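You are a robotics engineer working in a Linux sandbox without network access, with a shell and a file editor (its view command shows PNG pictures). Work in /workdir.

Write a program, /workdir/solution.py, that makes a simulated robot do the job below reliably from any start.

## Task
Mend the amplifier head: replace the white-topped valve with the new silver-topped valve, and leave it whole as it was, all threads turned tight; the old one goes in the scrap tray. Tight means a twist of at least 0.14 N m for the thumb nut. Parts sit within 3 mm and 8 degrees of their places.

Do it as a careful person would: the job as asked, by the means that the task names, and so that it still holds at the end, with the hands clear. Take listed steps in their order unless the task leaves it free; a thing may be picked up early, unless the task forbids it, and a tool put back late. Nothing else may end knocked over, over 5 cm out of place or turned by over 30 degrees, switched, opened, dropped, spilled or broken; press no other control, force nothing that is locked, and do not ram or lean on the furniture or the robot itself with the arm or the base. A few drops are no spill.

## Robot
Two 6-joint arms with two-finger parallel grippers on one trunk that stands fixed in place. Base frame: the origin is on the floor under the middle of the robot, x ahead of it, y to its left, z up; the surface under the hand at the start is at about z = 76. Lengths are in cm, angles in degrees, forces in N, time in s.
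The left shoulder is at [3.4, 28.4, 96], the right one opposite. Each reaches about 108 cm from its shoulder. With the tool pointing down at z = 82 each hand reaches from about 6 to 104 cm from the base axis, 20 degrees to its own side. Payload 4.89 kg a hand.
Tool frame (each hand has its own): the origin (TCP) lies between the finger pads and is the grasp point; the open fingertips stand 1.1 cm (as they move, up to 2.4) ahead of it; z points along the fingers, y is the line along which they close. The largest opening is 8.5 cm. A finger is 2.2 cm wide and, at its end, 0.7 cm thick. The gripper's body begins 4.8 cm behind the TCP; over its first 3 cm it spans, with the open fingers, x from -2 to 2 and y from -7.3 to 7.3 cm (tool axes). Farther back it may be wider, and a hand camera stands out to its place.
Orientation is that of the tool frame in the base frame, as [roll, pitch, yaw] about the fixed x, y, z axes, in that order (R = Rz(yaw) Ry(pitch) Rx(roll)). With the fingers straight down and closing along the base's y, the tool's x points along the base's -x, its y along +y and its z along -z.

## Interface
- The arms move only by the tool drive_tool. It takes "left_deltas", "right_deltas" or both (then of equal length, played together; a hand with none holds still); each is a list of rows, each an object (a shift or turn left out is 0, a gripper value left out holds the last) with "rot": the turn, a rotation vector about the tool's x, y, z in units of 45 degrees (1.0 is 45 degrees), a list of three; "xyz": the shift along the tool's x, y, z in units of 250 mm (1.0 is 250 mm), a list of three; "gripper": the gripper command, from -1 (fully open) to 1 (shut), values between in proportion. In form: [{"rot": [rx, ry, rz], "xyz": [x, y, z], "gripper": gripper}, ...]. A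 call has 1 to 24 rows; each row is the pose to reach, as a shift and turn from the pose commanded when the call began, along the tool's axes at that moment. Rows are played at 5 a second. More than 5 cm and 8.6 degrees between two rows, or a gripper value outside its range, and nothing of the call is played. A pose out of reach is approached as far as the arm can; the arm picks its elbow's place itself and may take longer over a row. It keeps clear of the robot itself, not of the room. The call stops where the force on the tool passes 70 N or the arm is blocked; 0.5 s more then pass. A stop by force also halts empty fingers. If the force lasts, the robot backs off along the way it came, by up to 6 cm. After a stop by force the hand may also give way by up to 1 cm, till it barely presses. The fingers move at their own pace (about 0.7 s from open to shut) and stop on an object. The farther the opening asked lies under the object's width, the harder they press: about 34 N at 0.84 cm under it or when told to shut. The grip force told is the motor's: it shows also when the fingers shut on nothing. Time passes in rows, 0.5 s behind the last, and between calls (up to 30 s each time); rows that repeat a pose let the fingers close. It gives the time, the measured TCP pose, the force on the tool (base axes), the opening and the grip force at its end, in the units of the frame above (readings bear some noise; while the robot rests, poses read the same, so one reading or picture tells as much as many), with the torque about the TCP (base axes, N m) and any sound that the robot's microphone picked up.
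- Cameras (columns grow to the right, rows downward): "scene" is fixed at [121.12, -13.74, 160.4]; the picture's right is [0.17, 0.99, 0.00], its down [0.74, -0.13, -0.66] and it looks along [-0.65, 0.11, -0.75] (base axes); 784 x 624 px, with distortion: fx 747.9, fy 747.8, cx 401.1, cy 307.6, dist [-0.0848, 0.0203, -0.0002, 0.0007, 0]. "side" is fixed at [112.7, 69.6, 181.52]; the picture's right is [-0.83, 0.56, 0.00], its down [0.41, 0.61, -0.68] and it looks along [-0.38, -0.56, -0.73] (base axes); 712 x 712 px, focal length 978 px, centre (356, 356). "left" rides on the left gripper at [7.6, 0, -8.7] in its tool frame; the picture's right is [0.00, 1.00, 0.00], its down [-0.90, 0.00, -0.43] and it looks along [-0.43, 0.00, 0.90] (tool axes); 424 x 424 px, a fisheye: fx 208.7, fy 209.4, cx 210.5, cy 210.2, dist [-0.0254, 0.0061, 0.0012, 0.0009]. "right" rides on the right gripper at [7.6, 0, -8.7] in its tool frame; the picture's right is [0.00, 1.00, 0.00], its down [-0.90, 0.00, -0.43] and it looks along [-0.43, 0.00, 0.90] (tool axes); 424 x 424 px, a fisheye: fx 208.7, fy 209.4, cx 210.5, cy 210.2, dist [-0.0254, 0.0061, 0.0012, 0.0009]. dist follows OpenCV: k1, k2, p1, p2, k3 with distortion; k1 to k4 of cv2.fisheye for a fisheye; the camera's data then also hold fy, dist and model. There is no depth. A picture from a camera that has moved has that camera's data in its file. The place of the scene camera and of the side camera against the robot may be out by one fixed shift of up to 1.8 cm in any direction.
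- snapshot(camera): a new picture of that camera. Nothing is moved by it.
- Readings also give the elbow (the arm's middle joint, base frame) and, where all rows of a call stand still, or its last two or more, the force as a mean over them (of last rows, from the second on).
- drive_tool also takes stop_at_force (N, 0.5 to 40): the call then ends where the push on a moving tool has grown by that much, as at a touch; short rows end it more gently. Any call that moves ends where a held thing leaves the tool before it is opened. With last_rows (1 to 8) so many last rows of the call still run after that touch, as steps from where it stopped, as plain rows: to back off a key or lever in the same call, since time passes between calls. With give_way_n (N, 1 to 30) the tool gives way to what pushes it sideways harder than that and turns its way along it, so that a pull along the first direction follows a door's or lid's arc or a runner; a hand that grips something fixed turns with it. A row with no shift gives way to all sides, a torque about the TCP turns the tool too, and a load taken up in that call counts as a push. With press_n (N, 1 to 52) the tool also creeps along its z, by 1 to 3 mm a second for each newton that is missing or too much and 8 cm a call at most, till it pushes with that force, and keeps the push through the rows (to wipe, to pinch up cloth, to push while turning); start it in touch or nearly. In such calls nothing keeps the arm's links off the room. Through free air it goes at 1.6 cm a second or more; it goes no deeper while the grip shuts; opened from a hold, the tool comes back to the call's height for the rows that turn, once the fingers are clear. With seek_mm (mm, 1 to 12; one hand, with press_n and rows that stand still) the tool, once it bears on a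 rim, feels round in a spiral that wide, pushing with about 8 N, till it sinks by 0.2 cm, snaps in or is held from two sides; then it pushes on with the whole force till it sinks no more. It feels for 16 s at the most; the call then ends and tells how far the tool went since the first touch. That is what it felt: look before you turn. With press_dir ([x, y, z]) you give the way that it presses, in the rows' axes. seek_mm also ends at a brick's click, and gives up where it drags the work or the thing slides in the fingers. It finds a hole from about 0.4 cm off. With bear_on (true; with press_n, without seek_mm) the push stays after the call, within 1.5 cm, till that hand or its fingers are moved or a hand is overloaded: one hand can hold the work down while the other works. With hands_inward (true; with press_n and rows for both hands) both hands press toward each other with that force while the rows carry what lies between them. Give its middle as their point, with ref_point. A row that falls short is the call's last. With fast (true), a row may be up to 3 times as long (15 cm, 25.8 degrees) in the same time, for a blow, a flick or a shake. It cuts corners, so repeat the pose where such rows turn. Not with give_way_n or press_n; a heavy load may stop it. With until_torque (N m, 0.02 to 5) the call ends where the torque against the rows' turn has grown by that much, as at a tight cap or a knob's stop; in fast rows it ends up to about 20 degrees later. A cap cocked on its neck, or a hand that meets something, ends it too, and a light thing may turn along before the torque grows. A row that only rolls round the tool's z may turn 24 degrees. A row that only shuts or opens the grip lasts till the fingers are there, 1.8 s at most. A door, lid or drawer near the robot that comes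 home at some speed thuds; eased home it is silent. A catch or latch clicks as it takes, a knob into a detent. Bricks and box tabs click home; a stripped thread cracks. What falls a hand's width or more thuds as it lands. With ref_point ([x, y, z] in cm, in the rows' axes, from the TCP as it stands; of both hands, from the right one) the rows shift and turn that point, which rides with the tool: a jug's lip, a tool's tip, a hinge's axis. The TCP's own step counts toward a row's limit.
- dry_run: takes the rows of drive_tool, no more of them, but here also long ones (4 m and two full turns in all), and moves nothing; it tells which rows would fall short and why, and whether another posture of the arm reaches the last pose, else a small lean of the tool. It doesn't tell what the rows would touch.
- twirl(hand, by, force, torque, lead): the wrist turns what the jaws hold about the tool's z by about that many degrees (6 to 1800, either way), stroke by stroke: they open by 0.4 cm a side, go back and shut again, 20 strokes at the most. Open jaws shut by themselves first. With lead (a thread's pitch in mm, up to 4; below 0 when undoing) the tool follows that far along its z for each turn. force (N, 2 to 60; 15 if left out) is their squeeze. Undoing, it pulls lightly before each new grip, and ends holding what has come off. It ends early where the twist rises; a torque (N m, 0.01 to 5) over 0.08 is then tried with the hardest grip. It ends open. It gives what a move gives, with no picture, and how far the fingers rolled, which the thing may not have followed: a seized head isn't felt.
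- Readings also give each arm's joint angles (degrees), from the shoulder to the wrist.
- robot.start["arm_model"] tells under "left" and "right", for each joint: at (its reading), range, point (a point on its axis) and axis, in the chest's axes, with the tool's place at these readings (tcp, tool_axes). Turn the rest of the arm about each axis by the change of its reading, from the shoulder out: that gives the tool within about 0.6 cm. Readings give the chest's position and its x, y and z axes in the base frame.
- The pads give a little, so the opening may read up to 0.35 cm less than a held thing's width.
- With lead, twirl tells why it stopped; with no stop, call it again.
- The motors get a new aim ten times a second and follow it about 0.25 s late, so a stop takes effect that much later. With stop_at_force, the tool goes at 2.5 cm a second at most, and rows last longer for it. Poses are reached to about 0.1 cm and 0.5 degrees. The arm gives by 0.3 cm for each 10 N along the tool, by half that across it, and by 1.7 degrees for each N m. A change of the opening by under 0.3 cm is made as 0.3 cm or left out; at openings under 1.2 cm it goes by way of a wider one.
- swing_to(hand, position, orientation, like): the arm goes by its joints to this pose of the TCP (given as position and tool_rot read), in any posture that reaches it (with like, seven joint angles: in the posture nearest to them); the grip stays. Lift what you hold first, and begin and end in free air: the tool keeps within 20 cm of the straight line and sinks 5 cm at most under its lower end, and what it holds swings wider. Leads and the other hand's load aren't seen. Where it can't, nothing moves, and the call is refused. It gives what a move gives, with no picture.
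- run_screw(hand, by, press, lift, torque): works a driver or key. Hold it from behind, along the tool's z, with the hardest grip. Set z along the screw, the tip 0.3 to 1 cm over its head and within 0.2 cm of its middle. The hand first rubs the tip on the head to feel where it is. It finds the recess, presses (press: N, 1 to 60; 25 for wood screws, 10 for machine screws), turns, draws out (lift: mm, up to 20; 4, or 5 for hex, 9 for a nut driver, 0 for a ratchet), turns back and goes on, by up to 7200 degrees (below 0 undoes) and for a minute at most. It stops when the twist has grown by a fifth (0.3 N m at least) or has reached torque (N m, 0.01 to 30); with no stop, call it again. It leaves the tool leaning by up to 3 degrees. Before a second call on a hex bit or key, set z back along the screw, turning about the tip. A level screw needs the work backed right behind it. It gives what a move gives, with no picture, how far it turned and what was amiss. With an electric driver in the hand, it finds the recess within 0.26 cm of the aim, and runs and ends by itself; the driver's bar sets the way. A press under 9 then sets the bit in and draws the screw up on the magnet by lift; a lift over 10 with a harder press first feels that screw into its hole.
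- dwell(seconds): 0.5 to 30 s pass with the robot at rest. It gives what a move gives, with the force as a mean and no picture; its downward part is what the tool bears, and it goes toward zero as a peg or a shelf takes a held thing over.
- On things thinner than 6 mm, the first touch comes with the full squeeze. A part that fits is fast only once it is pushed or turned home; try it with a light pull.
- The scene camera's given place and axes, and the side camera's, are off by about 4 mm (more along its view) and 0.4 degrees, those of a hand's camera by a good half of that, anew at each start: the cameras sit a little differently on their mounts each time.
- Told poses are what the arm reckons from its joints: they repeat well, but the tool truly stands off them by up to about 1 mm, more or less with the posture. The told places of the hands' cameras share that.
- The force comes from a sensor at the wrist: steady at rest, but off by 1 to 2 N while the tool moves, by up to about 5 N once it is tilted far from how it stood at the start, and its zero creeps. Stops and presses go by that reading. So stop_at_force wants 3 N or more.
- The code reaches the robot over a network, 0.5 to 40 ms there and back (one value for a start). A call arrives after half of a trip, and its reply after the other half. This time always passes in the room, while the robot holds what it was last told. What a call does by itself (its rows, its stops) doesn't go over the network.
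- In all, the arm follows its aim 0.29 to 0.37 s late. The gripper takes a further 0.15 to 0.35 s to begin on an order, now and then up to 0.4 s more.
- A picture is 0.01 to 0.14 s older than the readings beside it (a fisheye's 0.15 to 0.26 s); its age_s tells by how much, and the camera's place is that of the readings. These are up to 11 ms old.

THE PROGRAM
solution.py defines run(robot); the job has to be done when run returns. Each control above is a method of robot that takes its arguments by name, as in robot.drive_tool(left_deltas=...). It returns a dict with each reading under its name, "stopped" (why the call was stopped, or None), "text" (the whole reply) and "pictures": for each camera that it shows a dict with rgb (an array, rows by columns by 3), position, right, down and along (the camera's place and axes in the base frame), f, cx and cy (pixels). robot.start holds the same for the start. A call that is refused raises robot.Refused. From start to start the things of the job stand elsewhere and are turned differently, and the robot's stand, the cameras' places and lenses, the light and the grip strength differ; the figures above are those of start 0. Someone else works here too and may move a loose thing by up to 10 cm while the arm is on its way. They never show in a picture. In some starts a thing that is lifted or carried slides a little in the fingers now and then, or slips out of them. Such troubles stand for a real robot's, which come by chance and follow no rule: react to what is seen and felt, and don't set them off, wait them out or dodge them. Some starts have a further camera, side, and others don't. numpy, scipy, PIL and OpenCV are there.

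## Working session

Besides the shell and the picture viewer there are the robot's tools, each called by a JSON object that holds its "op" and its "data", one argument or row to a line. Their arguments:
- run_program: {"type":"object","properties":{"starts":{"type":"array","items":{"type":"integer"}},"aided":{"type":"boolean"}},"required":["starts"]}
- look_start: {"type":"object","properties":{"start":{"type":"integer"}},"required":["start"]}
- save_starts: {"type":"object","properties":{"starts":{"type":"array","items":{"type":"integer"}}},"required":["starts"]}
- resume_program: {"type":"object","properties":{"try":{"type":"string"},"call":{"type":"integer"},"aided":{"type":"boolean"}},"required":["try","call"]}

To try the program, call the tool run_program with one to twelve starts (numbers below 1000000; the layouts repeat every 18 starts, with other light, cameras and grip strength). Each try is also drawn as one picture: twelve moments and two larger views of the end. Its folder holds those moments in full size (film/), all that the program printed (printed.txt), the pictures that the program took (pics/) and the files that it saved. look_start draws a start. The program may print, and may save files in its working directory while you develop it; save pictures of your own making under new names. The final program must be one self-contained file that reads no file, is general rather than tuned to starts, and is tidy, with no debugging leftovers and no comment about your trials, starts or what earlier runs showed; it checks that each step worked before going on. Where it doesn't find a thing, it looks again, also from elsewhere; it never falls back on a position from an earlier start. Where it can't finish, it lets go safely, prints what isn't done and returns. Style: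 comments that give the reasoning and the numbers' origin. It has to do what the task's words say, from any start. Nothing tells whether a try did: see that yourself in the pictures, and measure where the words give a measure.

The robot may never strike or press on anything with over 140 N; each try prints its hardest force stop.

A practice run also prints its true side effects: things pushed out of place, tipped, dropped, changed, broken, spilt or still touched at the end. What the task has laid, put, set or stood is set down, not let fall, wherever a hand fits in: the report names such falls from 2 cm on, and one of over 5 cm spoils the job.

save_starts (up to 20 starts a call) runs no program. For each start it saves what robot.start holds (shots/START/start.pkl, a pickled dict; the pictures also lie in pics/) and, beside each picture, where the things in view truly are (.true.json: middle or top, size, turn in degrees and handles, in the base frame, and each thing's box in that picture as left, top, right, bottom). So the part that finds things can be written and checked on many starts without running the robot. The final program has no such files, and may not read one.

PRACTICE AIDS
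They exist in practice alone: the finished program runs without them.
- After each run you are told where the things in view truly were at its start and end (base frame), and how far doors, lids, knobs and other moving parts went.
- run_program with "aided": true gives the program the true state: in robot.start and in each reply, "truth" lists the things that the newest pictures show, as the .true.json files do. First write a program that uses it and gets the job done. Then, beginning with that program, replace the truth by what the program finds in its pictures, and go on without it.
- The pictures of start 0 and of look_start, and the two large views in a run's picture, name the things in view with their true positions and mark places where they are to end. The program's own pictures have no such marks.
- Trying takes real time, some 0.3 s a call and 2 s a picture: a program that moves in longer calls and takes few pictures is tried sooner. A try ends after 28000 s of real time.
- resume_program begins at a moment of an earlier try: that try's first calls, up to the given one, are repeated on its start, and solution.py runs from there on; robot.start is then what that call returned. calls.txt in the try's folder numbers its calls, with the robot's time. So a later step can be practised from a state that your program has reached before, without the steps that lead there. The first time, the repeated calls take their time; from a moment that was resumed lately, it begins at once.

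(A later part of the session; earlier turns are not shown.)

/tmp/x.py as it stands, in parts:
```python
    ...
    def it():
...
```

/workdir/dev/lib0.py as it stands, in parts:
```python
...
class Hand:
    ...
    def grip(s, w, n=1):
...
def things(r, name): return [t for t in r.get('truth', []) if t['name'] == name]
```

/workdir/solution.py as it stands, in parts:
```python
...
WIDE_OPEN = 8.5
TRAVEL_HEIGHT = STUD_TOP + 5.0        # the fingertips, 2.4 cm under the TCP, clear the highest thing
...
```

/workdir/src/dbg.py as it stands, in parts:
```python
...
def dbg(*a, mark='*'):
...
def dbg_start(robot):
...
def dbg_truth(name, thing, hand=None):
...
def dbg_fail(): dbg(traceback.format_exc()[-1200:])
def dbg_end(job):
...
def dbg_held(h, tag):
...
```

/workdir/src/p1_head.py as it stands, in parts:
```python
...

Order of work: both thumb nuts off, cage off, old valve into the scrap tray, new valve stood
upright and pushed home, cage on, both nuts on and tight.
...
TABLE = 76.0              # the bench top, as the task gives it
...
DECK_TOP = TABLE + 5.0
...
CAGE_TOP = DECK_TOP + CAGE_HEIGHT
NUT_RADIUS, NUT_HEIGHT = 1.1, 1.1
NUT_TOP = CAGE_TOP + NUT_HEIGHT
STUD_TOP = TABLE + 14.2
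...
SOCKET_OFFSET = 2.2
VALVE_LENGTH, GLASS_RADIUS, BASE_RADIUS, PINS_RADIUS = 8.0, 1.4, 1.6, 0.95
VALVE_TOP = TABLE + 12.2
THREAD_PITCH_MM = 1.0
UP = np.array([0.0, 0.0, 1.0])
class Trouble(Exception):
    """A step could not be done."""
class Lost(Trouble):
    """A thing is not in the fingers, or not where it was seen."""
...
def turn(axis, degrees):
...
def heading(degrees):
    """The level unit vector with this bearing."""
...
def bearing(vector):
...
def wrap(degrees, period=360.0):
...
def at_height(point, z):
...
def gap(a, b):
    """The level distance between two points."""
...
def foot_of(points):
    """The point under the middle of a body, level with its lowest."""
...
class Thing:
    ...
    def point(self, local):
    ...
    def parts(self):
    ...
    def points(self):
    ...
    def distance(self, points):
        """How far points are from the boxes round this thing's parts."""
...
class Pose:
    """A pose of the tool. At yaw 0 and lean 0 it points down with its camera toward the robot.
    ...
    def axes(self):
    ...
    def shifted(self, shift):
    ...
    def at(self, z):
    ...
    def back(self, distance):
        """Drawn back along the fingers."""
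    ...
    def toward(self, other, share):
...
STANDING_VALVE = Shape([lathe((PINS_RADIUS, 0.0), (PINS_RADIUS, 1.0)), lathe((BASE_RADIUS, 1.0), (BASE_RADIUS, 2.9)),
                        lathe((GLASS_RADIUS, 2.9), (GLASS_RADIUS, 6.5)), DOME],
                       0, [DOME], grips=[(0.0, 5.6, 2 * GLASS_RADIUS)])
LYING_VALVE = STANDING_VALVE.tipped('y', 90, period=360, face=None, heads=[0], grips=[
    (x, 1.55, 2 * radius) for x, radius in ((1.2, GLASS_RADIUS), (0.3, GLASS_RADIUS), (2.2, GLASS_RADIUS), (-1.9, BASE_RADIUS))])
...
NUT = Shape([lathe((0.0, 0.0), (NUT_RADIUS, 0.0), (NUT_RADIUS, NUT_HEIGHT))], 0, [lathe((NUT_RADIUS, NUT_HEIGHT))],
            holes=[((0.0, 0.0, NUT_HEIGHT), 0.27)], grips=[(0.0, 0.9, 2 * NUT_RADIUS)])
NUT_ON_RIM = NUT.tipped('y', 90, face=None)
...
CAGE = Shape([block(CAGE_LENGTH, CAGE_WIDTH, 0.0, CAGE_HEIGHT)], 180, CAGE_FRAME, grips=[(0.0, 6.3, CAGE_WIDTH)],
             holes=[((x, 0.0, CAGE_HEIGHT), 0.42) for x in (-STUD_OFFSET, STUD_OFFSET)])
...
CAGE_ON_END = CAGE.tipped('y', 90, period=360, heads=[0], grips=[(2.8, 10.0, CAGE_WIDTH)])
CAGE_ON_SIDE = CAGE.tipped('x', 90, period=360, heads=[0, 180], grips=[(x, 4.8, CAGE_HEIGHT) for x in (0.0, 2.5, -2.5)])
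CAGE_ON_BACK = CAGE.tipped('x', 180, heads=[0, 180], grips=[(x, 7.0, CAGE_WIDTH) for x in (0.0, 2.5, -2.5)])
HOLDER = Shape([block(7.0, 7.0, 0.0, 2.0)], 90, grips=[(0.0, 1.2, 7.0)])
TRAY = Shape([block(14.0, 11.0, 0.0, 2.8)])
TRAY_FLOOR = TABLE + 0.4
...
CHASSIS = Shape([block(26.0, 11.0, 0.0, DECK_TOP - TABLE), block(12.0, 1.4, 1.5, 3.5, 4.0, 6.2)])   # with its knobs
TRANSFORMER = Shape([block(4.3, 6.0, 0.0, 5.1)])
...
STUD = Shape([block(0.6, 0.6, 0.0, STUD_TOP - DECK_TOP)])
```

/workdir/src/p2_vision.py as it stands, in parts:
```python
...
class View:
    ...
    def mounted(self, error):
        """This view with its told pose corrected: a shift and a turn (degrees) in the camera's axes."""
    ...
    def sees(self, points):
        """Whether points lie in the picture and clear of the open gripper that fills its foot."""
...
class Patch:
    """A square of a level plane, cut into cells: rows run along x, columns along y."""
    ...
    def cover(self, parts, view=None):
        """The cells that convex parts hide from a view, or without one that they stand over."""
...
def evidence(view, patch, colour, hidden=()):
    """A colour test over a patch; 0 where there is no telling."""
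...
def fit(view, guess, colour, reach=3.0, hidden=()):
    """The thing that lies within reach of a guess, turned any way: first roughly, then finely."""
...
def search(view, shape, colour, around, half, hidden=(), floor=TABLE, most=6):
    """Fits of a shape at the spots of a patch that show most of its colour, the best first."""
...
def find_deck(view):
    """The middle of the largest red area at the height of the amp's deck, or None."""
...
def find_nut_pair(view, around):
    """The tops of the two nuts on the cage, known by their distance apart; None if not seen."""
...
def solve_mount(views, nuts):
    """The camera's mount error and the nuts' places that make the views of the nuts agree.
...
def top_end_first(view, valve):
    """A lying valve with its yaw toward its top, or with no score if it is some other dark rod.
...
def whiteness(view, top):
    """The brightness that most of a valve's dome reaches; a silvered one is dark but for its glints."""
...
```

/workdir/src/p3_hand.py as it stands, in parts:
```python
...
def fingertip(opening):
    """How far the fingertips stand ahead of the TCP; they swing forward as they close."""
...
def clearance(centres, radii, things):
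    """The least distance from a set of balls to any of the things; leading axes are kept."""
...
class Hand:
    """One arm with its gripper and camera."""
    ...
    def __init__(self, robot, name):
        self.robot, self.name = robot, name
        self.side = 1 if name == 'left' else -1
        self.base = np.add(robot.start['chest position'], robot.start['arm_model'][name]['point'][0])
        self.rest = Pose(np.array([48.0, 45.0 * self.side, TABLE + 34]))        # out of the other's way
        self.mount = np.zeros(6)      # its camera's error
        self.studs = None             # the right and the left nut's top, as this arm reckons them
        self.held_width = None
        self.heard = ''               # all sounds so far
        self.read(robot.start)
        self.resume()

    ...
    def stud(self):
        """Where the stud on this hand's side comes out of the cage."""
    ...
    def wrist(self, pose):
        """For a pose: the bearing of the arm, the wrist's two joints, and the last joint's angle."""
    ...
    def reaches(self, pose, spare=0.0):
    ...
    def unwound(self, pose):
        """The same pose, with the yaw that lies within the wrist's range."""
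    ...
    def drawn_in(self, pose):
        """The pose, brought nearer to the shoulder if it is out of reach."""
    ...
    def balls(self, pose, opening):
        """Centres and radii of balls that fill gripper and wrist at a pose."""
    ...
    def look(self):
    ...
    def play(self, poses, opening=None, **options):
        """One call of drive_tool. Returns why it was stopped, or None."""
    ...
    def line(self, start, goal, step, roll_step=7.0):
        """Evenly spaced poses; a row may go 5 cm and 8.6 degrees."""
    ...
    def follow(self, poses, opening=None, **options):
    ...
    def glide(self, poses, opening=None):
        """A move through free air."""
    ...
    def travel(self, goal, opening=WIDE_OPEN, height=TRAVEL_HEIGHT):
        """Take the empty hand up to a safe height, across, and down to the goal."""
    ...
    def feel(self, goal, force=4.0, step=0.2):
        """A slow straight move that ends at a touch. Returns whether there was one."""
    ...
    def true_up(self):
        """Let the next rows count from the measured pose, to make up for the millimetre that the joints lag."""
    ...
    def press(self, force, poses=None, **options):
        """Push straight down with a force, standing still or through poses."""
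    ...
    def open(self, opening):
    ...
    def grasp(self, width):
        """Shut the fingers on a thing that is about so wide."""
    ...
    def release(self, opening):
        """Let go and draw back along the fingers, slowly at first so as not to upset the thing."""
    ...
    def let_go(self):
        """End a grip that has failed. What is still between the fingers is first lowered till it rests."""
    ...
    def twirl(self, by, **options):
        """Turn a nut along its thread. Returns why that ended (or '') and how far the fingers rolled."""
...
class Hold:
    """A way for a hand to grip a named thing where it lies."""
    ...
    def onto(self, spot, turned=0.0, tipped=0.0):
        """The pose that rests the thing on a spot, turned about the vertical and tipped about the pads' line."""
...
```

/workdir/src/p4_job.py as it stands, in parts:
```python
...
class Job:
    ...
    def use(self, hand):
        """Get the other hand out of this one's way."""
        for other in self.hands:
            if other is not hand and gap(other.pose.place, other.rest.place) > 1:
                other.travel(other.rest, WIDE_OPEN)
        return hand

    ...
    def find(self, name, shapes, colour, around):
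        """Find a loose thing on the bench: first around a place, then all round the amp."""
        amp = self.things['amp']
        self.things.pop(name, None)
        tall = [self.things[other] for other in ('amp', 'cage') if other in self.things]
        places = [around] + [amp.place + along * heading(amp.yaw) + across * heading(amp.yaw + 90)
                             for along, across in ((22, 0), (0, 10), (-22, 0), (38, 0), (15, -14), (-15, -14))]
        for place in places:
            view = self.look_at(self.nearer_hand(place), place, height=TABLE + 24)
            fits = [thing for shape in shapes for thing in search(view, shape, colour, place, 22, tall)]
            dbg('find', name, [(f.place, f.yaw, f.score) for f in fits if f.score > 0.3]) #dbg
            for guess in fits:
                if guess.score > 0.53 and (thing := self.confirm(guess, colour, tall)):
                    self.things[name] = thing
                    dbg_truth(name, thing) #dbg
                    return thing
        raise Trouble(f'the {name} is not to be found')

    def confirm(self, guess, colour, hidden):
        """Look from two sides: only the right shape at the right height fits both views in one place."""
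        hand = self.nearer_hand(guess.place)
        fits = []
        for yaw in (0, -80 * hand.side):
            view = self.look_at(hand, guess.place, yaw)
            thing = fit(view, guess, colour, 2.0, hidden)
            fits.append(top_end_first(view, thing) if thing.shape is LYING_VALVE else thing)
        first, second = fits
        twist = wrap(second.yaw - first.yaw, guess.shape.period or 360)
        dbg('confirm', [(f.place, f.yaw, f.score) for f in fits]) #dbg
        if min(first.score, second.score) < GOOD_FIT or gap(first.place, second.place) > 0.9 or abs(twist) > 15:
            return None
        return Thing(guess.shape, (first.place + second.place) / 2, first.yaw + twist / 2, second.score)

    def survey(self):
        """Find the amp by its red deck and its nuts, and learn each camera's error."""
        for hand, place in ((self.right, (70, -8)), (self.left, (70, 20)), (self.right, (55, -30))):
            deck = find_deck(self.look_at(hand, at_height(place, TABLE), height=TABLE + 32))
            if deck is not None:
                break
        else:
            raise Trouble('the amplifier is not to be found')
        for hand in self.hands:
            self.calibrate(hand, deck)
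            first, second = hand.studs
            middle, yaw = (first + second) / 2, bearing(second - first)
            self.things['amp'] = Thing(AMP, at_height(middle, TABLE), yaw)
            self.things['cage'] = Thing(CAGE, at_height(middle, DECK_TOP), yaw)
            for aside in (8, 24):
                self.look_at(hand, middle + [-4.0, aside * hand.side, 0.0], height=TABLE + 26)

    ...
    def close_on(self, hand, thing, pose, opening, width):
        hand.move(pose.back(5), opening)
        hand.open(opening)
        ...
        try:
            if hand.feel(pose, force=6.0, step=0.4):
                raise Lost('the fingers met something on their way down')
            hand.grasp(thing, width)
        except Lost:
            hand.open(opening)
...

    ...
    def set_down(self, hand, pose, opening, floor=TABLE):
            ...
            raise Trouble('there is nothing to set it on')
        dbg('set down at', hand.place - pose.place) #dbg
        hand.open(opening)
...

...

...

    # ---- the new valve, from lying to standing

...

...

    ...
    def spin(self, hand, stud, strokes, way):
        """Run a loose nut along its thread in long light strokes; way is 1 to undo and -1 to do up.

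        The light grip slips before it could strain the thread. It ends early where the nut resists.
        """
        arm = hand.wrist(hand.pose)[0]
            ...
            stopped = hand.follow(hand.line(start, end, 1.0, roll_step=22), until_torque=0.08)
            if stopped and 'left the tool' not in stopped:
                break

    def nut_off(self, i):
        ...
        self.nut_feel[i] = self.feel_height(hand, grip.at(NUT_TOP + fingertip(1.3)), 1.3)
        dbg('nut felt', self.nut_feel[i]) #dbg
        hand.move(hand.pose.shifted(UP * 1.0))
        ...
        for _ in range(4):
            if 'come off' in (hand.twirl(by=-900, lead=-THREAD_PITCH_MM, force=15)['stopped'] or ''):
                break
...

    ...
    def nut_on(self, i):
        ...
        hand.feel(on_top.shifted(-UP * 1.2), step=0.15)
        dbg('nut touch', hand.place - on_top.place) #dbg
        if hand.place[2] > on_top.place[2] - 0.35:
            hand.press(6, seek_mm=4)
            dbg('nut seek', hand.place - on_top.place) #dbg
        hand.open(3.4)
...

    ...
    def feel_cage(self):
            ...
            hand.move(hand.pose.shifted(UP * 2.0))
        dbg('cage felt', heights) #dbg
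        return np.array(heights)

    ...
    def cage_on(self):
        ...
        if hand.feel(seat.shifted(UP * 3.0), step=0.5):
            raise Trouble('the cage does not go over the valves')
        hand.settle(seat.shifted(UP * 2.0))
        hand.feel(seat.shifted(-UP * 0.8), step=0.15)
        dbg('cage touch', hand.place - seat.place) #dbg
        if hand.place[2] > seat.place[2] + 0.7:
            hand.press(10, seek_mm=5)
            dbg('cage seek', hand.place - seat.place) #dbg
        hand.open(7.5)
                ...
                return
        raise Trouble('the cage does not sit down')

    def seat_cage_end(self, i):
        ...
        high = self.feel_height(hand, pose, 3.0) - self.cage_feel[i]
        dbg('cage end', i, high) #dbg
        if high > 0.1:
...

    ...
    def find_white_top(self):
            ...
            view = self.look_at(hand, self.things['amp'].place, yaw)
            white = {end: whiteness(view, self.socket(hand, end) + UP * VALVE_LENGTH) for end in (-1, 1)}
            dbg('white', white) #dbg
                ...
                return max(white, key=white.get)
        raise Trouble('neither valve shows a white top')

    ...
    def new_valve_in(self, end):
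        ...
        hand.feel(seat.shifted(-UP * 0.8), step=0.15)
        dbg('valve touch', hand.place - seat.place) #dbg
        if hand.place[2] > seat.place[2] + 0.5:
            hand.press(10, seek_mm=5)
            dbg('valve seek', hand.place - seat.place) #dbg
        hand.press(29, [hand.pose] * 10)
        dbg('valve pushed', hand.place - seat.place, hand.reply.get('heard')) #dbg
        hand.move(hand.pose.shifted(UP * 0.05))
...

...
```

```bash
cd /workdir; grep -h "\] white " runs/01[45]*/log.txt | cut -d']' -f2 | tr '\n' ';'; echo; grep -h "valve touch\|valve seek" runs/01[45]*/log.txt | cut -d']' -f2 | tr '\n' ';'; echo; grep -h "cage touch\|cage seek\|rubbed" runs/01[45]*/log.txt | cut -d']' -f2 | tr '\n' ';'; echo;  grep -h "nut touch\|nut seek" runs/01[45]*/log.txt | cut -d']' -f2 | tr '\n' ';'
cat > src/p4_scene.py <<'E'

# ---------------------------------------------------------------------------- what is on the bench

@dataclass(frozen=True)
class Kind:
    """How a loose thing is known in a picture."""
    colour: object
    shapes: tuple         # the ways it can rest
    least: float          # the score that its outline must reach; a little under what true ones get


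KINDS = {'new valve': Kind(is_grey, (LYING_VALVE, STANDING_VALVE), 0.45),
         'old valve': Kind(is_grey, (LYING_VALVE, STANDING_VALVE), 0.45),
         'right nut': Kind(is_brass, (NUT, NUT_ON_RIM), 0.65),
         'left nut': Kind(is_brass, (NUT, NUT_ON_RIM), 0.65),
         'cage': Kind(is_grey, (CAGE, CAGE_ON_SIDE, CAGE_ON_END, CAGE_ON_BACK), 0.45),
         'tray': Kind(is_yellow, (TRAY,), 0.5),
         'holder': Kind(is_pale, (HOLDER,), 0.5)}
BOXES = 'tray', 'holder'                  # low, and coloured like nothing else
SHELVES = 'chassis', 'right transformer', 'left transformer', 'cage'      # a thing may come to lie on these


class Scene:
    """The things on the bench, and the looking that finds them."""

    def __init__(self, robot):
        self.hands = self.right, self.left = Hand(robot, 'right'), Hand(robot, 'left')
        self.things = {}          # by name, all whose place is known
        self.last_seen = {}       # where to look first for the others
        self.bench = Patch([65.0, 0.0, TABLE], 60, 0.5)
        self.bare = None          # the bench's cells that are free of clutter

    @property
    def amp(self):
        return self.things['chassis']

    def others(self, name, above=TABLE):
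        """All but the named thing that stand higher than a level."""
        return [thing for other, thing in self.things.items() if other != name and thing.top > above + 0.15]

    def screens(self, name, floor):
        """The things that may hide the named one or be taken for it."""
        return [thing for thing in self.others(name, floor + 0.5) if thing.shape not in (TRAY, HOLDER)]

    def floor_under(self, place):
        shelves = [self.things[name] for name in SHELVES if name in self.things]
        return max([TABLE] + [shelf.top for shelf in shelves if shelf.distance(at_height(place, shelf.top)) < 0.3])

    def nearer_hand(self, place):
        return min(self.hands, key=lambda hand: gap(hand.base, place))

    def use(self, hand):
        """Get the other hand out of this one's way."""
        for other in self.hands:
            if other is not hand and gap(other.pose.place, other.rest.place) > 1:
                other.travel(other.rest)
        return hand

    def look_at(self, place, yaw=0.0, height=TABLE + 26, hand=None):
        """A view from over a place. It also keeps the places of tray and holder up to date."""
        hand = self.use(hand or self.nearer_hand(place))
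        pose = Pose(at_height(place + 1.5 * heading(yaw), height))
        arm = hand.wrist(pose)[0]
        hand.travel(hand.drawn_in(replace(pose, yaw=arm + np.clip(wrap(yaw - arm), -150, 150))))
        view = hand.look()
        for name in BOXES if self.things else ():
            kind = KINDS[name]
            for box in search(view, kind.shapes[0], kind.colour, view.position, 25, self.screens(name, TABLE), most=2)[:1]:
                if box.score > kind.least and view.sees(box.points).all():
                    self.things[name] = box
        return view

    def away_from_amp(self, place):
        """The yaw that puts the camera on the side of a place where the amp hides least."""
        x, y, _ = (place - self.amp.place) @ turn('z', self.amp.yaw)
        return self.amp.yaw + bearing([np.clip(x, -13, 13) - x, -y])

    # ---- at the start

    def survey(self):
        """Find the amp by its red deck and its nuts, learn each camera's error and map the bench."""
        nuts, views = self.find_nuts(), []
        for hand in self.hands:
            views += self.calibrate(hand, nuts)
            nuts = hand.studs
        seats = [self.cage_seat(hand) for hand in self.hands]
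        seat = Thing(CAGE, (seats[0].place + seats[1].place) / 2, (seats[0].yaw + seats[1].yaw) / 2)
        self.things = {'chassis': Thing(CHASSIS, at_height(seat.place, TABLE), seat.yaw), 'cage': seat}
        for hand in self.hands:
            self.things[f'{hand.name} transformer'] = Thing(TRANSFORMER, seat.point([hand.side * 10.15, -1.3, 0]), seat.yaw)
            self.things[f'{hand.name} stud'] = Thing(STUD, at_height(hand.stud, DECK_TOP), seat.yaw)
            self.things[f'{hand.name} nut'] = Thing(NUT, hand.stud)
        for hand in self.hands[::-1]:
            for x, y, yaw in ((8, -12, -150), (26, 0, 0)):
                views.append(self.look_at(self.amp.point([x * hand.side, y, 0]), yaw * hand.side, hand=hand))
        # Each view votes on the cells that it sees steeply, the more so the steeper.
        votes = sum(evidence(view, self.bench, is_bench, self.things.values()) * (1.2 - np.linalg.norm(
            (self.bench.points - view.position)[..., :2], axis=-1) / (view.position[2] - TABLE)).clip(0) for view in views)
        self.bare = ndimage.binary_closing(votes > 0)
        dbg_map(self) #dbg
        self.last_seen = {'new valve': self.amp.point([26, 0, 0]), 'tray': self.amp.point([-26, 0, 0])}

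    def find_nuts(self):
        for place in ((70, -8), (70, 20), (55, -30)):
            deck = find_deck(self.look_at(at_height(place, TABLE), height=TABLE + 32))
            for yaw, height in () if deck is None else ((0, 8), (-70, 6), (70, 6), (0, 12)):
                if nuts := find_nut_pair(self.look_at(deck, yaw, NUT_TOP + height, self.right), deck):
                    return nuts
        raise Trouble('the amplifier is not to be found')

    def calibrate(self, hand, nuts):
        """Look at the nuts from just over the hand's own, as the arm's error changes with its posture."""
        over = Pose(nuts[self.hands.index(hand)] + UP * 3.4)
        views = [self.look_at(np.mean(nuts, axis=0), height=NUT_TOP + 8, hand=hand)]
        for turns in ((-135, -45, 45, 135), (90, 0, -90)):
            for turned in turns:
                hand.travel(hand.drawn_in(replace(over, yaw=hand.wrist(over)[0] + turned)), height=over.place[2])
                views.append(hand.look())
            if solved := solve_mount(views, nuts):
                hand.mount, hand.studs = solved
                dbg('mount', hand.name, hand.mount, hand.studs) #dbg
                return [view.mounted(hand.mount) for view in views]
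        raise Trouble('the thumb nuts are not seen well enough')

    @staticmethod
    def cage_seat(hand):
        return Thing(CAGE, at_height(hand.studs.mean(axis=0), DECK_TOP), bearing(hand.studs[1] - hand.studs[0]))

    # ---- loose things

    def find(self, name):
        """Look for a loose thing where it last was, then all round the amp."""
        kind = KINDS[name]
        around = self.things.pop(name).place if name in self.things else self.last_seen[name]
        ring = [self.amp.point([x, y, 0]) for x, y in ((0, 9), (0, -9), (20, 8), (-20, 8), (20, -12), (-20, -12),
                                                      (38, 0), (-36, 0), (0, -24))]
        for place in [around] + sorted(ring, key=lambda place: gap(place, around)):
            view = self.look_at(place, self.away_from_amp(place))
            floors = {TABLE} | {self.things[shelf].top for shelf in SHELVES if shelf in self.things}
            guesses = [guess for floor in floors for shape in kind.shapes
                       for guess in search(view, shape, kind.colour, view.position, 24, self.screens(name, floor), floor)
                       if guess.score > kind.least and abs(self.floor_under(guess.place) - floor) < 0.1]
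            dbg('find', name, [(dbg_shape(g), g.place, g.yaw, g.score) for g in guesses]) #dbg
            guesses.sort(key=lambda guess: guess.score)
            while guesses:
                guess = guesses.pop()
                if thing := self.confirm(name, guess):
                    self.things[name] = thing
                    dbg_truth(name, thing) #dbg
                    return thing
                guesses = [other for other in guesses if gap(other.place, guess.place) > 3]
        raise Trouble(f'the {name} is not to be found')

    def confirm(self, name, guess):
        """Look from two sides: only the right shape at the right height fits both views in one place."""
        kind, yaw = KINDS[name], self.away_from_amp(guess.place)
        views = [self.look_at(guess.place, yaw + turned, max(TRAVEL_HEIGHT, guess.top + 11)) for turned in (-45, 45)]
        found = []
        for shape in kind.shapes:
            rough = Thing(shape, guess.place)
            first, second = (self.sight(name, view, rough, 4.0) for view in views)
            twist = wrap(second.yaw - first.yaw, shape.period or 360)
            score = min(first.score, second.score)
            dbg('confirm', dbg_shape(first), [(f.place, f.yaw, f.score) for f in (first, second)]) #dbg
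            if score > kind.least and gap(first.place, second.place) < 0.9 and abs(twist) < 15:
                found.append(Thing(shape, (first.place + second.place) / 2, first.yaw + twist / 2, score))
        # A dome alone is a weak sign, as it is also part of a lying valve.
        return max(found, key=lambda thing: (thing.shape is not STANDING_VALVE, thing.score), default=None)

    def sight(self, name, view, guess, reach):
        """The named thing as one view shows it near a guess."""
        thing = fit(view, guess, KINDS[name].colour, reach, self.screens(name, guess.place[2]))
        if thing.shape is LYING_VALVE:
            thing = top_end_first(view, thing)
        if thing.shape in (LYING_VALVE, STANDING_VALVE):
            dbg('  whiteness', whiteness(view, thing)) #dbg
            if (whiteness(view, thing) > WHITE) != (name == 'old valve'):
                return replace(thing, score=0.0)
        return thing
E
cat > src/p5_handling.py <<'E'


# ------------------------------------------------------------------ taking things from here to there

LEANS = 0, 8, -8, 16, -16, 24, -24        # upright if it can be; a lean adds to the reach
SLANT = 45.0                              # half of the quarter turn that rights a thing


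class Handling(Scene):
    """A goal is a function that gives, for a hold, the poses that would put its thing where it is wanted."""

    # ---- planning

    def leeway(self, hold, pose, spare=0.3):
        """How clear of other things the open hand comes to a pose, up to 1 cm; -1 if it can't work there."""
        hand = hold.hand
        if not (hand.reaches(pose, spare) and hand.reaches(pose.back(6), spare)):
            return -1.0
        floor = hold.load(pose)[:, 2].min()
        centres, radii = hand.balls(pose, hold.opening)
        if (centres[:, 2] - radii).min() < floor + 0.1 or not hand.reaches(self.lifted(hold, pose), spare):
            return -1.0
        approach = np.arange(0, 7, 2)[:, None, None] * pose.axes[:, 2]
        return min(1.0, clearance(centres - approach, radii, self.others(hold.name, floor)).min())

    def lifted(self, hold, pose):
        """The pose at the least height to which hand and load can come down and still be clear."""
        centres, radii = hold.hand.balls(pose, hold.width)
        load = hold.load(pose)
        centres, radii = np.vstack([centres, load]), np.r_[radii, np.zeros(len(load))]
        # From over the highest thing down to just over the clutter, which is up to 3 cm high.
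        rises = np.arange(STUD_TOP + 1.0, TABLE + 3.5, -0.5) - (centres[:, 2] - radii).min()
        clear = clearance(centres + rises[:, None, None] * UP, radii, self.others(hold.name)) > 0.9
        return pose.shifted(UP * rises[max(np.cumprod(clear).sum() - 1, 0)])

    def route(self, hold, start, goal):
        """The poses from over start to over goal, straight or round the amp, whichever keeps the load lower."""
        hand, across = hold.hand, heading(self.amp.yaw + 90)
        best, least = None, np.inf
        for aside, toll in ((None, 0.0), (-8.5, 2.0), (8.5, 2.5)):
            corners = [] if aside is None else [
                pose.shifted(across * (aside - (foot_of(hold.load(pose)) - self.amp.place) @ across)) for pose in (start, goal)]
            stops = [start, *corners, goal]
            way = [start] + [pose for a, b in zip(stops, stops[1:]) for pose in hand.line(a, b, 1.5)]
            # Rise a step early and sink a step late, as the arm cuts corners; then smooth it to ramps.
            heights = ndimage.maximum_filter1d([self.lifted(hold, pose).place[2] for pose in way], 3)
            heights = (heights - 1.5 * np.abs(np.subtract.outer(range(len(way)), range(len(way))))).max(axis=1)
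            way = [pose.at(height) for pose, height in zip(way, heights)]
            if heights.max() + toll < least and all(hand.reaches(pose) for pose in way):
                best, least = way, heights.max() + toll
        return best

    def holds(self, name, thing, leans, turns=None, spare=0.3):
        """The holds that can be had on a thing: by lean, then by hand, then the roomiest and least twisted."""
        turns = turns or range(0, 360, min(thing.shape.period or 45, 180))
        for lean, hand in itertools.product(leans, sorted(self.hands, key=lambda hand: gap(hand.base, thing.place))):
            holds = [Hold(hand, name, thing, hand.unwound(
                Pose(thing.point([x, 0, z]), thing.yaw + turned, lean).back(fingertip(width) - PAD)), width)
                for x, z, width in thing.shape.grips for turned in turns]
            rated = [(self.leeway(hold, hold.pose, spare), hold) for hold in holds]
            rated.sort(key=lambda pair: (-pair[0], abs(hand.wrist(pair[1].pose)[3]) // 45))
            yield from (hold for leeway, hold in rated if leeway > spare / 2)

    def plan(self, holds, goal):
        """The first of the holds that leads to the goal, with the pose there; None if none does."""
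        return next(((hold, pose) for hold in holds for pose in goal(hold) if self.route(hold, hold.pose, pose)), None)

    def roomiest(self, hold, poses):
        """Those of the poses that the hand can work at, the roomiest and least turned first."""
        rated = sorted(((self.leeway(hold, pose), pose) for pose in poses),
                       key=lambda pair: (-pair[0], abs(pair[1].yaw - hold.pose.yaw)))
        return [pose for leeway, pose in rated if leeway > 0.15]

    def in_place_of(self, hold, target):
        """The poses that make the held thing lie like a target."""
        if hold.thing.shape is not target.shape:
            return []
        period = target.shape.period
        turns = target.yaw - hold.thing.yaw + np.arange(0, 360, period) if period else target.yaw - hold.pose.yaw + np.arange(0, 360, 45)
        return self.roomiest(hold, [hold.onto(target.place, turned) for turned in turns])

    def on_bench(self, near, tipped=0.0, suits=lambda thing: True):
        """The goal of a free spot near a place, but none between the amp and the bench's edge."""
        def goal(hold):
            taken = self.bench.cover([part for thing in self.others(hold.name) for part in thing.parts()]) > 0
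            room = ndimage.distance_transform_edt(self.bare & ~taken) * self.bench.cell
            spots = self.bench.points[::3, ::3][room[::3, ::3] > 3.0]
            spots = spots[(spots - self.amp.place) @ heading(self.amp.yaw + 90) < 4.0]
            for spot in sorted(spots, key=lambda spot: gap(spot, near))[:250]:
                for turned in sorted(range(-180, 180, 30), key=abs):
                    pose = hold.onto(spot, turned, tipped)
                    if (room[self.bench.index(hold.load(pose))].min() > 2.0 and self.leeway(hold, pose, 1.0) > 0.9
                            and suits(hold.at(pose).thing)):
                        yield pose
        return goal

    # ---- doing

    def take(self, hold, look=True):
        """Grip a thing. If it is loose it may have been moved, so look once more from just short of it."""
        hand, name, thing = self.use(hold.hand), hold.name, hold.thing
        hover = hold.pose.back(6)
        while clearance(*hand.balls(hover, WIDE_OPEN), self.others(name)) < 0.5:
            hover = hover.back(1)
        hand.travel(hover)
        if look:
            seen = fit(hand.look(), thing, KINDS[name].colour, 1.5, self.screens(name, thing.place[2]))
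            twist = wrap(seen.yaw - thing.yaw, min(thing.shape.period, 180)) if thing.shape.period else 0.0
            dbg('take', name, thing.place, thing.yaw, '->', seen.place, seen.yaw, seen.score, hand.name, hold.pose.yaw, hold.pose.lean); dbg_truth(name, seen) #dbg
            if seen.score < KINDS[name].least - 0.05 or gap(seen.place, thing.place) > 1.2 or abs(twist) > 15:
                raise Lost(f'the {name} is not where it was')
            hold = hold.at(Pose(seen.place + turn('z', twist) @ (hold.pose.place - thing.place),
                                hold.pose.yaw + twist, hold.pose.lean))
        hand.move(hold.pose.back(5), hold.opening)
        hand.open(hold.opening)
        hand.true_up()
        try:
            # A touch in the last half centimetre only means that it lies on a tray's floor or the like.
            if hand.feel(hold.pose, force=6.0, step=0.4) and np.linalg.norm(hand.place - hold.pose.place) > 0.5:
                raise Lost('the fingers met something on their way down')
            hand.grasp(hold.width)
        except Lost:
            hand.release(hold.opening)
            raise
        dbg_held(hold, 'grasp') #dbg
        return hold

    def carry(self, hold, goal):
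        """Take the held thing to just over a goal, no higher than needed: if it slips, it then falls least."""
        hand = hold.hand
        self.things.pop(hold.name, None)
        way = self.route(hold, hand.pose, goal)
        if way is None:
            raise Trouble(f'there is no way to carry the {hold.name}')
        dbg('carry', hold.name, hand.name, hand.pose.place, '->', goal.place, goal.yaw, goal.lean, 'lowest max', max(hold.load(p)[:, 2].min() for p in way), len(way)) #dbg
        hand.move(hand.pose.toward(way[0], min(1.0, 1.5 / max(way[0].place[2] - hand.pose.place[2], 1e-3))), step=0.4)
        hand.move(way[0])
        hand.glide(way[1:])
        dbg_held(hold, 'carried') #dbg

    def set_down(self, hold, pose):
        """Lower the held thing till it rests, at about a pose, and let go."""
        hand = hold.hand
        hand.move(pose.at(min(hand.pose.place[2], pose.place[2] + 3.5)))
        if not hand.feel(pose.shifted(-UP * 1.0), force=3.5):
            raise Trouble(f'there is nothing to set the {hold.name} on')
        dbg('set down', hand.place - pose.place) #dbg
        hand.release(hold.opening)
        self.last_seen[hold.name] = foot_of(hold.load(pose))
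        if pose.lean == hold.pose.lean:              # one that was tipped has to be looked at anew
            self.things[hold.name] = hold.at(pose).thing

    def shift(self, hold, pose):
        self.carry(hold, pose)
        self.set_down(hold, pose)

    def set_aside(self, hold):
        """Put a thing that will not go in back on the bench, for a new grip."""
        pose = next(self.on_bench(hold.thing.place)(hold), None)
        if pose is None:
            raise Trouble(f'there is no room for the {hold.name}')
        self.shift(hold, pose)

    def forget(self, name):
        """A thing is not where it was thought to be: free the hand, and look for it when it is next wanted."""
        if name in self.things:
            self.last_seen[name] = self.things.pop(name).place
        for hand in self.hands:
            if hand.held_width:
                self.last_seen[name] = hand.place
                hand.let_go()

    def bring(self, name, goal, put, leans=LEANS, seated=False):
        """Take a thing to a goal, where put(hold, pose) does the rest. Begin anew whenever it is lost."""
        for k in range(12):
            try:
                thing = self.things.get(name) or self.find(name)
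                if move := self.plan(self.holds(name, thing, leans), goal):
                    hold = self.take(move[0], look=k > 0 or not seated)
                    self.carry(hold, move[1])
                    return put(hold, move[1])
                self.rearrange(name, goal, leans)
            except Lost as trouble:
                dbg('again', name, trouble) #dbg
                self.forget(name)
        raise Trouble(f'the {name} could not be put in its place')

    def rearrange(self, name, goal, leans):
        """No hold leads to the goal: right the thing, or lay it where the next hold can be had."""
        thing = self.things[name]
        heads = thing.shape.heads

        def handy(laid):
            if heads:
                return any(self.holds(name, laid, [SLANT], heads, 1.5))
            return any(goal(hold) for hold in self.holds(name, laid, leans, spare=1.5))

        if thing.shape is NUT_ON_RIM:
            return self.tip_over(name)
        move = heads and self.plan(self.holds(name, thing, [SLANT], heads), self.on_bench(thing.place, -2 * SLANT))
        move = move or self.plan(self.holds(name, thing, LEANS), self.on_bench(thing.place, suits=handy))
        if not move:
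            return self.make_room(name)
        return self.shift(self.take(move[0]), move[1])

    def tip_over(self, name):
        """Push a nut that stands on its rim over with the shut fingers, the way that has more room."""
        nut = self.things[name]
        hand = self.use(self.nearer_hand(nut.place))
        way = max((-1, 1), key=lambda way: min(thing.distance(nut.point([-3 * way, 0, 2])) for thing in self.others(name)))
        start = hand.unwound(Pose(nut.point([-2.0 * way, 0, 1.7 + fingertip(0)]), nut.yaw + 90))
        hand.travel(start.shifted(UP * 2.0), 0.0)
        hand.feel(start)
        hand.feel(start.shifted(2.2 * way * heading(nut.yaw)))
        self.forget(name)

    def make_room(self, name):
        """No finger fits between a thing and the holder: slide the holder a little away."""
        thing, holder = self.things[name], self.things.get('holder')
        if holder is None or holder.distance(thing.points).min() > 2.0:
            raise Trouble(f'the {name} lies where the fingers do not fit')
        aside = heading(thing.yaw + 90)
        shift = 2.0 * aside * np.sign((holder.place - thing.place) @ aside)
        holds = [hold for hold in self.holds('holder', holder, [0]) if self.leeway(hold, hold.pose.shifted(shift)) > 0.15]
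        if not holds:
            raise Trouble(f'the {name} lies where the fingers do not fit')
        hold = self.take(holds[0])
        hold.hand.feel(hold.pose.shifted(shift), force=8.0)
        self.things['holder'] = hold.at(hold.hand.pose).thing
        hold.hand.release(hold.opening)
        self.forget(name)
E
cat > src/p6_job.py <<'E'


# ------------------------------------------------------------------------------------------ job

NUT_GRIP = 2.55           # the TCP over a gripped nut's foot
LEAD_IN = 0.57            # a loose nut sinks so far onto its stud before the thread takes it
TIGHT = 0.22              # N m; half as much again as the task's 0.14
LAYING_LEAN = 60.0        # the most that the hand can lean and stay clear of the bench


class Job(Handling):

    def __init__(self, robot):
        super().__init__(robot)
        self.nut_height = {}      # by hand: how the tight nut and the seated cage felt at first
        self.cage_height = {}
        self.socket_end = None    # the end of the amp (-1 or 1) whose valve is to be swapped

    def feel_height(self, hand, z, opening, yaw=0.0):
        """Rest the fingertips, one each side of the hand's stud, on what is near height z; returns the TCP's height."""
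        pose = hand.unwound(Pose(at_height(hand.stud, z + fingertip(opening)), yaw))
        self.use(hand).travel(pose.shifted(UP * 2.0), opening, height=self.low_road(hand, pose))
        hand.open(opening)
        if not hand.feel(pose.shifted(-UP * 0.8), step=0.15):
            return -np.inf
        hand.press(4)
        return hand.place[2]

    @staticmethod
    def low_road(hand, pose):
        """The height for the way to a pose: no need to go up if the hand is over it already."""
        return TRAVEL_HEIGHT if gap(hand.pose.place, pose.place) > 1 else pose.place[2] + 2.0

    # ---- the nuts

    def spin(self, hand, strokes, way):
        """Run a loose nut along its thread in long light strokes; way is 1 to undo and -1 to do up.

        The light grip slips before it could strain the thread. It ends early where the nut resists.
        """
        arm = hand.wrist(hand.pose)[0]
        for _ in range(strokes):
            start = Pose(at_height(hand.stud, hand.pose.place[2]), arm - 150 * way)
            hand.open(3.2)
            hand.move(replace(start, yaw=hand.pose.yaw))
            hand.follow(hand.line(hand.pose, start, 1.0, roll_step=22))
            hand.play([start] * 2, 2 * NUT_RADIUS - 0.3)
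            end = replace(start, yaw=arm + 150 * way).shifted(UP * way * THREAD_PITCH_MM / 10 * 300 / 360)
            stopped = hand.follow(hand.line(start, end, 1.0, roll_step=22), until_torque=0.08)
            if stopped and 'left the tool' not in stopped:       # so light a grip can pass for none
                break

    def grip_nut_at(self, hand, foot):
        """Bring the open fingers round the nut on the hand's stud, whose foot is at this height."""
        pose = Pose(at_height(hand.stud, foot + NUT_GRIP), hand.pose.yaw)
        hand.open(3.6)
        hand.move(pose.shifted(UP * 0.5))
        hand.true_up()
        hand.move(pose)

    def nut_off(self, hand):
        self.nut_height[hand] = self.feel_height(hand, NUT_TOP, 1.3)
        dbg('nut felt', self.nut_height[hand]) #dbg
        if self.nut_height[hand] == -np.inf:
            raise Trouble(f'the {hand.name} nut is not felt where it was seen')
        hand.move(hand.pose.shifted(UP * 1.0))
        self.grip_nut_at(hand, CAGE_TOP)
        hand.twirl(-120)
        self.spin(hand, 6, 1)             # five turns of the six that it takes; twirl feels the end
        self.take_nut_off(hand)

    def take_nut_off(self, hand):
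        """Undo the nut between the fingers and lay it on the transformer beside it, a short way from its stud."""
        if not any('come off' in hand.twirl(-900)[0] for _ in range(4)):
            raise Trouble(f'the {hand.name} nut does not come off')
        name, transformer = f'{hand.name} nut', self.things[f'{hand.name} transformer']
        shelf = Thing(NUT, at_height(transformer.place, transformer.top), self.amp.yaw)

        def goal(hold):
            return self.in_place_of(hold, shelf)

        hold = Hold(hand, name, Thing(NUT, hand.place - UP * NUT_GRIP), replace(hand.pose, lean=0.0), 2 * NUT_RADIUS)
        try:
            hand.grasp(hold.width)
            if not (move := self.plan([hold], goal)):
                raise Trouble(f'there is no way to put the {name} down')
            self.shift(*move)
        except Lost:
            dbg('again', name) #dbg
            self.forget(name)
            self.bring(name, goal, self.set_down, [0])

    def nut_on(self, hand):
        on_tip = Thing(NUT, at_height(hand.stud, STUD_TOP))
        self.bring(f'{hand.name} nut', lambda hold: self.in_place_of(hold, on_tip) if hold.hand is hand else [],
                   self.screw_down, [0])

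    def screw_down(self, hold, on_tip):
        hand = hold.hand
        hand.true_up()
        hand.feel(on_tip.shifted(-UP * 1.2), step=0.15)
        dbg('nut touch', hand.place - on_tip.place) #dbg
        if hand.place[2] > on_tip.place[2] - LEAD_IN + 0.2:
            hand.press(6, seek_mm=4)
            dbg('nut seek', hand.place - on_tip.place) #dbg
        self.last_seen[hold.name] = hand.stud
        self.grip_nut_at(hand, STUD_TOP - LEAD_IN)
        hand.twirl(280, torque=TIGHT)
        if hand.width < hold.width:
            raise Lost('the nut has not stayed on its stud')
        self.spin(hand, 5, -1)
        # It is tight when a fresh stroke meets the torque at once, and straight when it is as low as it was.
        tight = any('torque' in why and rolled < 30 for why, rolled in (hand.twirl(900, torque=TIGHT) for _ in range(6)))
        hand.open(3.6)
        hand.move(hand.pose.shifted(UP * 2.5))
        high = self.feel_height(hand, NUT_TOP, 1.3) - self.nut_height[hand]
        dbg('nut done', tight, high) #dbg
        hand.move(hand.pose.shifted(UP * 1.0))
        if high == -np.inf:
            raise Lost('the nut has not stayed on its stud')
        if not tight or high > 0.15:
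            self.grip_nut_at(hand, CAGE_TOP + high)
            self.take_nut_off(hand)
            raise Lost('the nut did not run down its thread')
        self.things[hold.name] = Thing(NUT, hand.stud)

    # ---- the cage

    def feel_cage(self, hand):
        return self.feel_height(hand, CAGE_TOP, 3.0, self.amp.yaw)

    def cage_off(self):
        for hand in self.hands:
            self.cage_height[hand] = self.feel_cage(hand)
        dbg('cage felt', list(self.cage_height.values())) #dbg
        self.things['old valve'], self.things['kept valve'] = (self.socket(self.right, end) for end in (-1, 1))
        self.bring('cage', self.on_bench(self.amp.point([0, -11, 0])), self.set_down, seated=True)

    def cage_on(self):
        self.bring('cage', lambda hold: self.in_place_of(hold, self.cage_seat(hold.hand)), self.seat_cage)

    def seat_cage(self, hold, seat):
        hand = hold.hand
        if hand.feel(seat.shifted(UP * 3.0), step=0.5):
            self.set_aside(hold)
            raise Lost('the cage does not go over the valves')
        hand.true_up()
        hand.feel(seat.shifted(-UP * 0.8), step=0.15)
        dbg('cage touch', hand.place - seat.place) #dbg
        if hand.place[2] > seat.place[2] + 0.7:      # its lid is on the studs' tips
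            hand.press(10, seek_mm=5)
            dbg('cage seek', hand.place - seat.place) #dbg
        hand.release(hold.opening)
        self.things['cage'] = self.cage_seat(hand)
        dbg_truth('cage', self.things['cage'], hand) #dbg
        if not any(all([self.cage_is_down(other) for other in self.hands]) for _ in range(3)):
            raise Lost('the cage does not sit down')

    def cage_is_down(self, hand):
        """Whether the cage is down at this hand's stud. If it rides on the stud's shoulder, rub it about."""
        high = self.feel_cage(hand) - self.cage_height[hand]
        dbg('cage end', hand.name, high) #dbg
        if high > 0.1:
            star = [hand.pose.shifted(0.3 * heading(155 * k)) for k in range(7) for _ in range(3)]
            hand.press(5, star + [hand.pose] * 3)
            dbg('rubbed', hand.place[2] - self.cage_height[hand]) #dbg
        return abs(high) <= 0.1

    # ---- the swap

    def socket(self, hand, end):
        """A valve seated at one end of the amp, as a hand reckons it."""
        seat = self.cage_seat(hand)
        return Thing(STANDING_VALVE, at_height(seat.point([end * SOCKET_OFFSET, 0, 0]), VALVE_TOP - VALVE_LENGTH), seat.yaw)

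    def find_white_top(self):
        hand = self.nearer_hand(self.amp.place)
        for yaw in (0, 30, -30):
            view = self.look_at(self.amp.place, yaw, TRAVEL_HEIGHT)
            white = {end: whiteness(view, self.socket(hand, end)) for end in (-1, 1)}
            dbg('white', white) #dbg
            if max(white.values()) > 2 * min(white.values()):
                return max(white, key=white.get)
        raise Trouble('neither valve shows a white top')

    def old_valve_out(self):
        self.socket_end = self.find_white_top()
        hand = self.nearer_hand(self.find('tray').place)
        self.things['old valve'], self.things['kept valve'] = (self.socket(hand, end * self.socket_end) for end in (1, -1))
        # Taken with the hand leaning back, it lies nearly flat once the hand leans forward.
        self.bring('old valve', self.into_tray, self.lay_in_tray, sorted(LEANS), seated=True)

    def into_tray(self, hold):
        tipped = LAYING_LEAN - hold.pose.lean if hold.thing.shape is STANDING_VALVE else 0.0
        spot = at_height(self.things['tray'].place, TRAY_FLOOR)
        return self.roomiest(hold, [hold.onto(spot, turned, tipped) for turned in range(0, 360, 15)])

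    def lay_in_tray(self, hold, pose):
        tray = self.things['tray']
        seen = fit(hold.hand.look(), tray, is_yellow, 12.0, self.screens('tray', TABLE))
        dbg('tray from the hand', tray.place, seen.place, seen.yaw, seen.score) #dbg
        if seen.score > KINDS['tray'].least and gap(seen.place, tray.place) > 2.0:      # it has been moved
            self.things['tray'] = seen
            pose = next(iter(self.into_tray(hold)), pose)
            self.carry(hold, pose)
        self.set_down(hold, pose)
        self.things.pop('old valve', None)
        view = self.look_at(self.things['tray'].place)
        dbg_truth('old valve', tray) #dbg
        if filled_area(view, self.things['tray']) < 8.0:     # a valve covers 20 cm2, but its glass mirrors the tray
            raise Lost('the old valve is not in the tray')

    def new_valve_in(self):
        self.bring('new valve', lambda hold: self.in_place_of(hold, self.socket(hold.hand, self.socket_end)), self.push_home)

    def push_home(self, hold, seat):
        hand = hold.hand
        hand.move(seat.shifted(UP * 2.0))
        hand.true_up()
        hand.heard = ''
        hand.feel(seat.shifted(-UP * 0.8), step=0.15)
        dbg('valve touch', hand.place - seat.place) #dbg
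        for _ in range(2):
            if hand.place[2] > seat.place[2] + 0.5:  # its pins are on the socket's rim
                hand.press(10, seek_mm=5)
                dbg('valve seek', hand.place - seat.place) #dbg
            hand.press(29, [hand.pose] * 10)         # the firmest push fits take 30 N
            dbg('valve pushed', hand.place - seat.place, hand.heard.strip()) #dbg
            if 'snap' in hand.heard:
                break
        else:
            self.set_aside(hold)
            raise Lost('the new valve does not snap in')
        hand.move(hand.pose.shifted(UP * 0.05))
        hand.release(hold.opening)
        self.things['new valve'] = self.socket(hand, self.socket_end)
        dbg_truth('new valve', self.things['new valve'], hand) #dbg
        if 'pop' in hand.heard.split('snap')[-1]:
            raise Lost('the new valve has come loose again')

    # ---- all of it

    def steps(self):
        return [('find the amplifier', self.survey),
                ('find the new valve', lambda: self.find('new valve')),
                ('undo the left nut', lambda: self.nut_off(self.left)),
                ('undo the right nut', lambda: self.nut_off(self.right)),
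                ('take the cage off', self.cage_off),
                ('put the old valve in the scrap tray', self.old_valve_out),
                ('push the new valve home', self.new_valve_in),
                ('put the cage on', self.cage_on),
                ('tighten the left nut', lambda: self.nut_on(self.left)),
                ('tighten the right nut', lambda: self.nut_on(self.right))]

    def stand_back(self):
        for hand in self.hands:
            with contextlib.suppress(Trouble, hand.robot.Refused):
                hand.let_go()
            with contextlib.suppress(Trouble, hand.robot.Refused):
                hand.travel(hand.rest)


def run(robot):
    dbg_start(robot) #dbg
    job = Job(robot)
    steps = job.steps()
    try:
        while steps:
            dbg('STEP', steps[0][0]) #dbg
            steps[0][1]()
            del steps[0]
        print('Done: the new valve is home, the old one is in the tray, and both nuts are tight.')
    except (Trouble, robot.Refused) as trouble:
        dbg_fail() #dbg
        print(f'Stopped because {trouble}. Not done: {"; ".join(words for words, _ in steps)}.')
    except Exception: dbg_fail(); print('BUG') #dbg
    job.stand_back()
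    dbg_end(job) #dbg
E
rm src/p4_job.py
```

```text
 white -1=166.31 1=14.62; white -1=183.06 1=5.20; white -1=211.70 1=9.03; white -1=180.01 1=8.61; white -1=177.82 1=8.00; white -1=220.21 1=11.09; white -1=180.19 1=22.67; white -1=182.42 1=12.76; white -1=180.33 1=20.10; white -1=188.35 1=8.89; white -1=167.76 1=13.72; white -1=189.52 1=16.09; white -1=187.83 1=17.33;
 valve touch [-0.05 -0.06  0.05; valve touch [0.01 0.   0.19; valve touch [-0.03 -0.01  0.1 ; valve touch [0.03 0.03 0.74; valve seek [-0.28  0.24  0.73; valve touch [ 0.03 -0.03  0.16; valve touch [0.03 0.05 0.16; valve touch [-0.   -0.01  0.14; valve touch [-0.02 -0.05  0.1 ; valve touch [-0.03 -0.    0.13; valve touch [0.   0.01 0.13; valve touch [ 0.02 -0.07  0.35; valve touch [ 0.05 -0.05  0.09; valve touch [ 0.02 -0.04  0.16;
 cage touch [ 0.03 -0.    0.3 ; rubbed 0.01; cage touch [-0.02 -0.05  1.39; cage seek [-0.18  0.1   0.03; cage touch [-0.    0.    0.21; cage touch [0.01 0.02 0.04; cage touch [-0.01 -0.02  0.3 ; cage touch [-0.02 -0.04  0.24; rubbed -0.01; cage touch [ 0.08 -0.01  0.05; cage touch [-0.04 -0.06  0.18; cage touch [ 0.01 -0.05  0.61; cage touch [-0.01  0.02  2.  ; cage seek [0.14 0.05 0.8 ; rubbed 0.01; cage touch [-0.01  0.03  0.27; rubbed -0.01; cage touch [0.02 0.04 0.04;
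 nut touch [ 0.   -0.01 -0.58; nut touch [ 0.05  0.04 -0.58; nut touch [-0.07  0.06  0.02; nut seek [-0.29  0.08 -0.58; nut touch [-0.01 -0.03 -0.54; nut touch [-0.04 -0.13 -0.52; nut touch [ 0.02 -0.04  0.01; nut seek [-0.    0.14 -0.56; nut touch [-0.04 -0.04 -0.61; nut touch [ 0.01 -0.02 -0.54; nut touch [ 0.06  0.01 -0.58; nut touch [ 0.02  0.04 -0.01; nut seek [-0.33  0.09 -0.61; nut touch [ 0.02 -0.07 -0.53; nut touch [-0.04 -0.01  0.  ; nut seek [-0.24 -0.09 -0.59; nut touch [-0.01  0.1  -0.55; nut touch [-0.    0.02 -0.53; nut touch [-0.01  0.    0.02; nut seek [-0.18  0.   -0.56; nut touch [ 0.01 -0.   -0.02; nut seek [-0.34  0.09 -0.6 ; nut touch [ 0.08 -0.05 -0.55;
```

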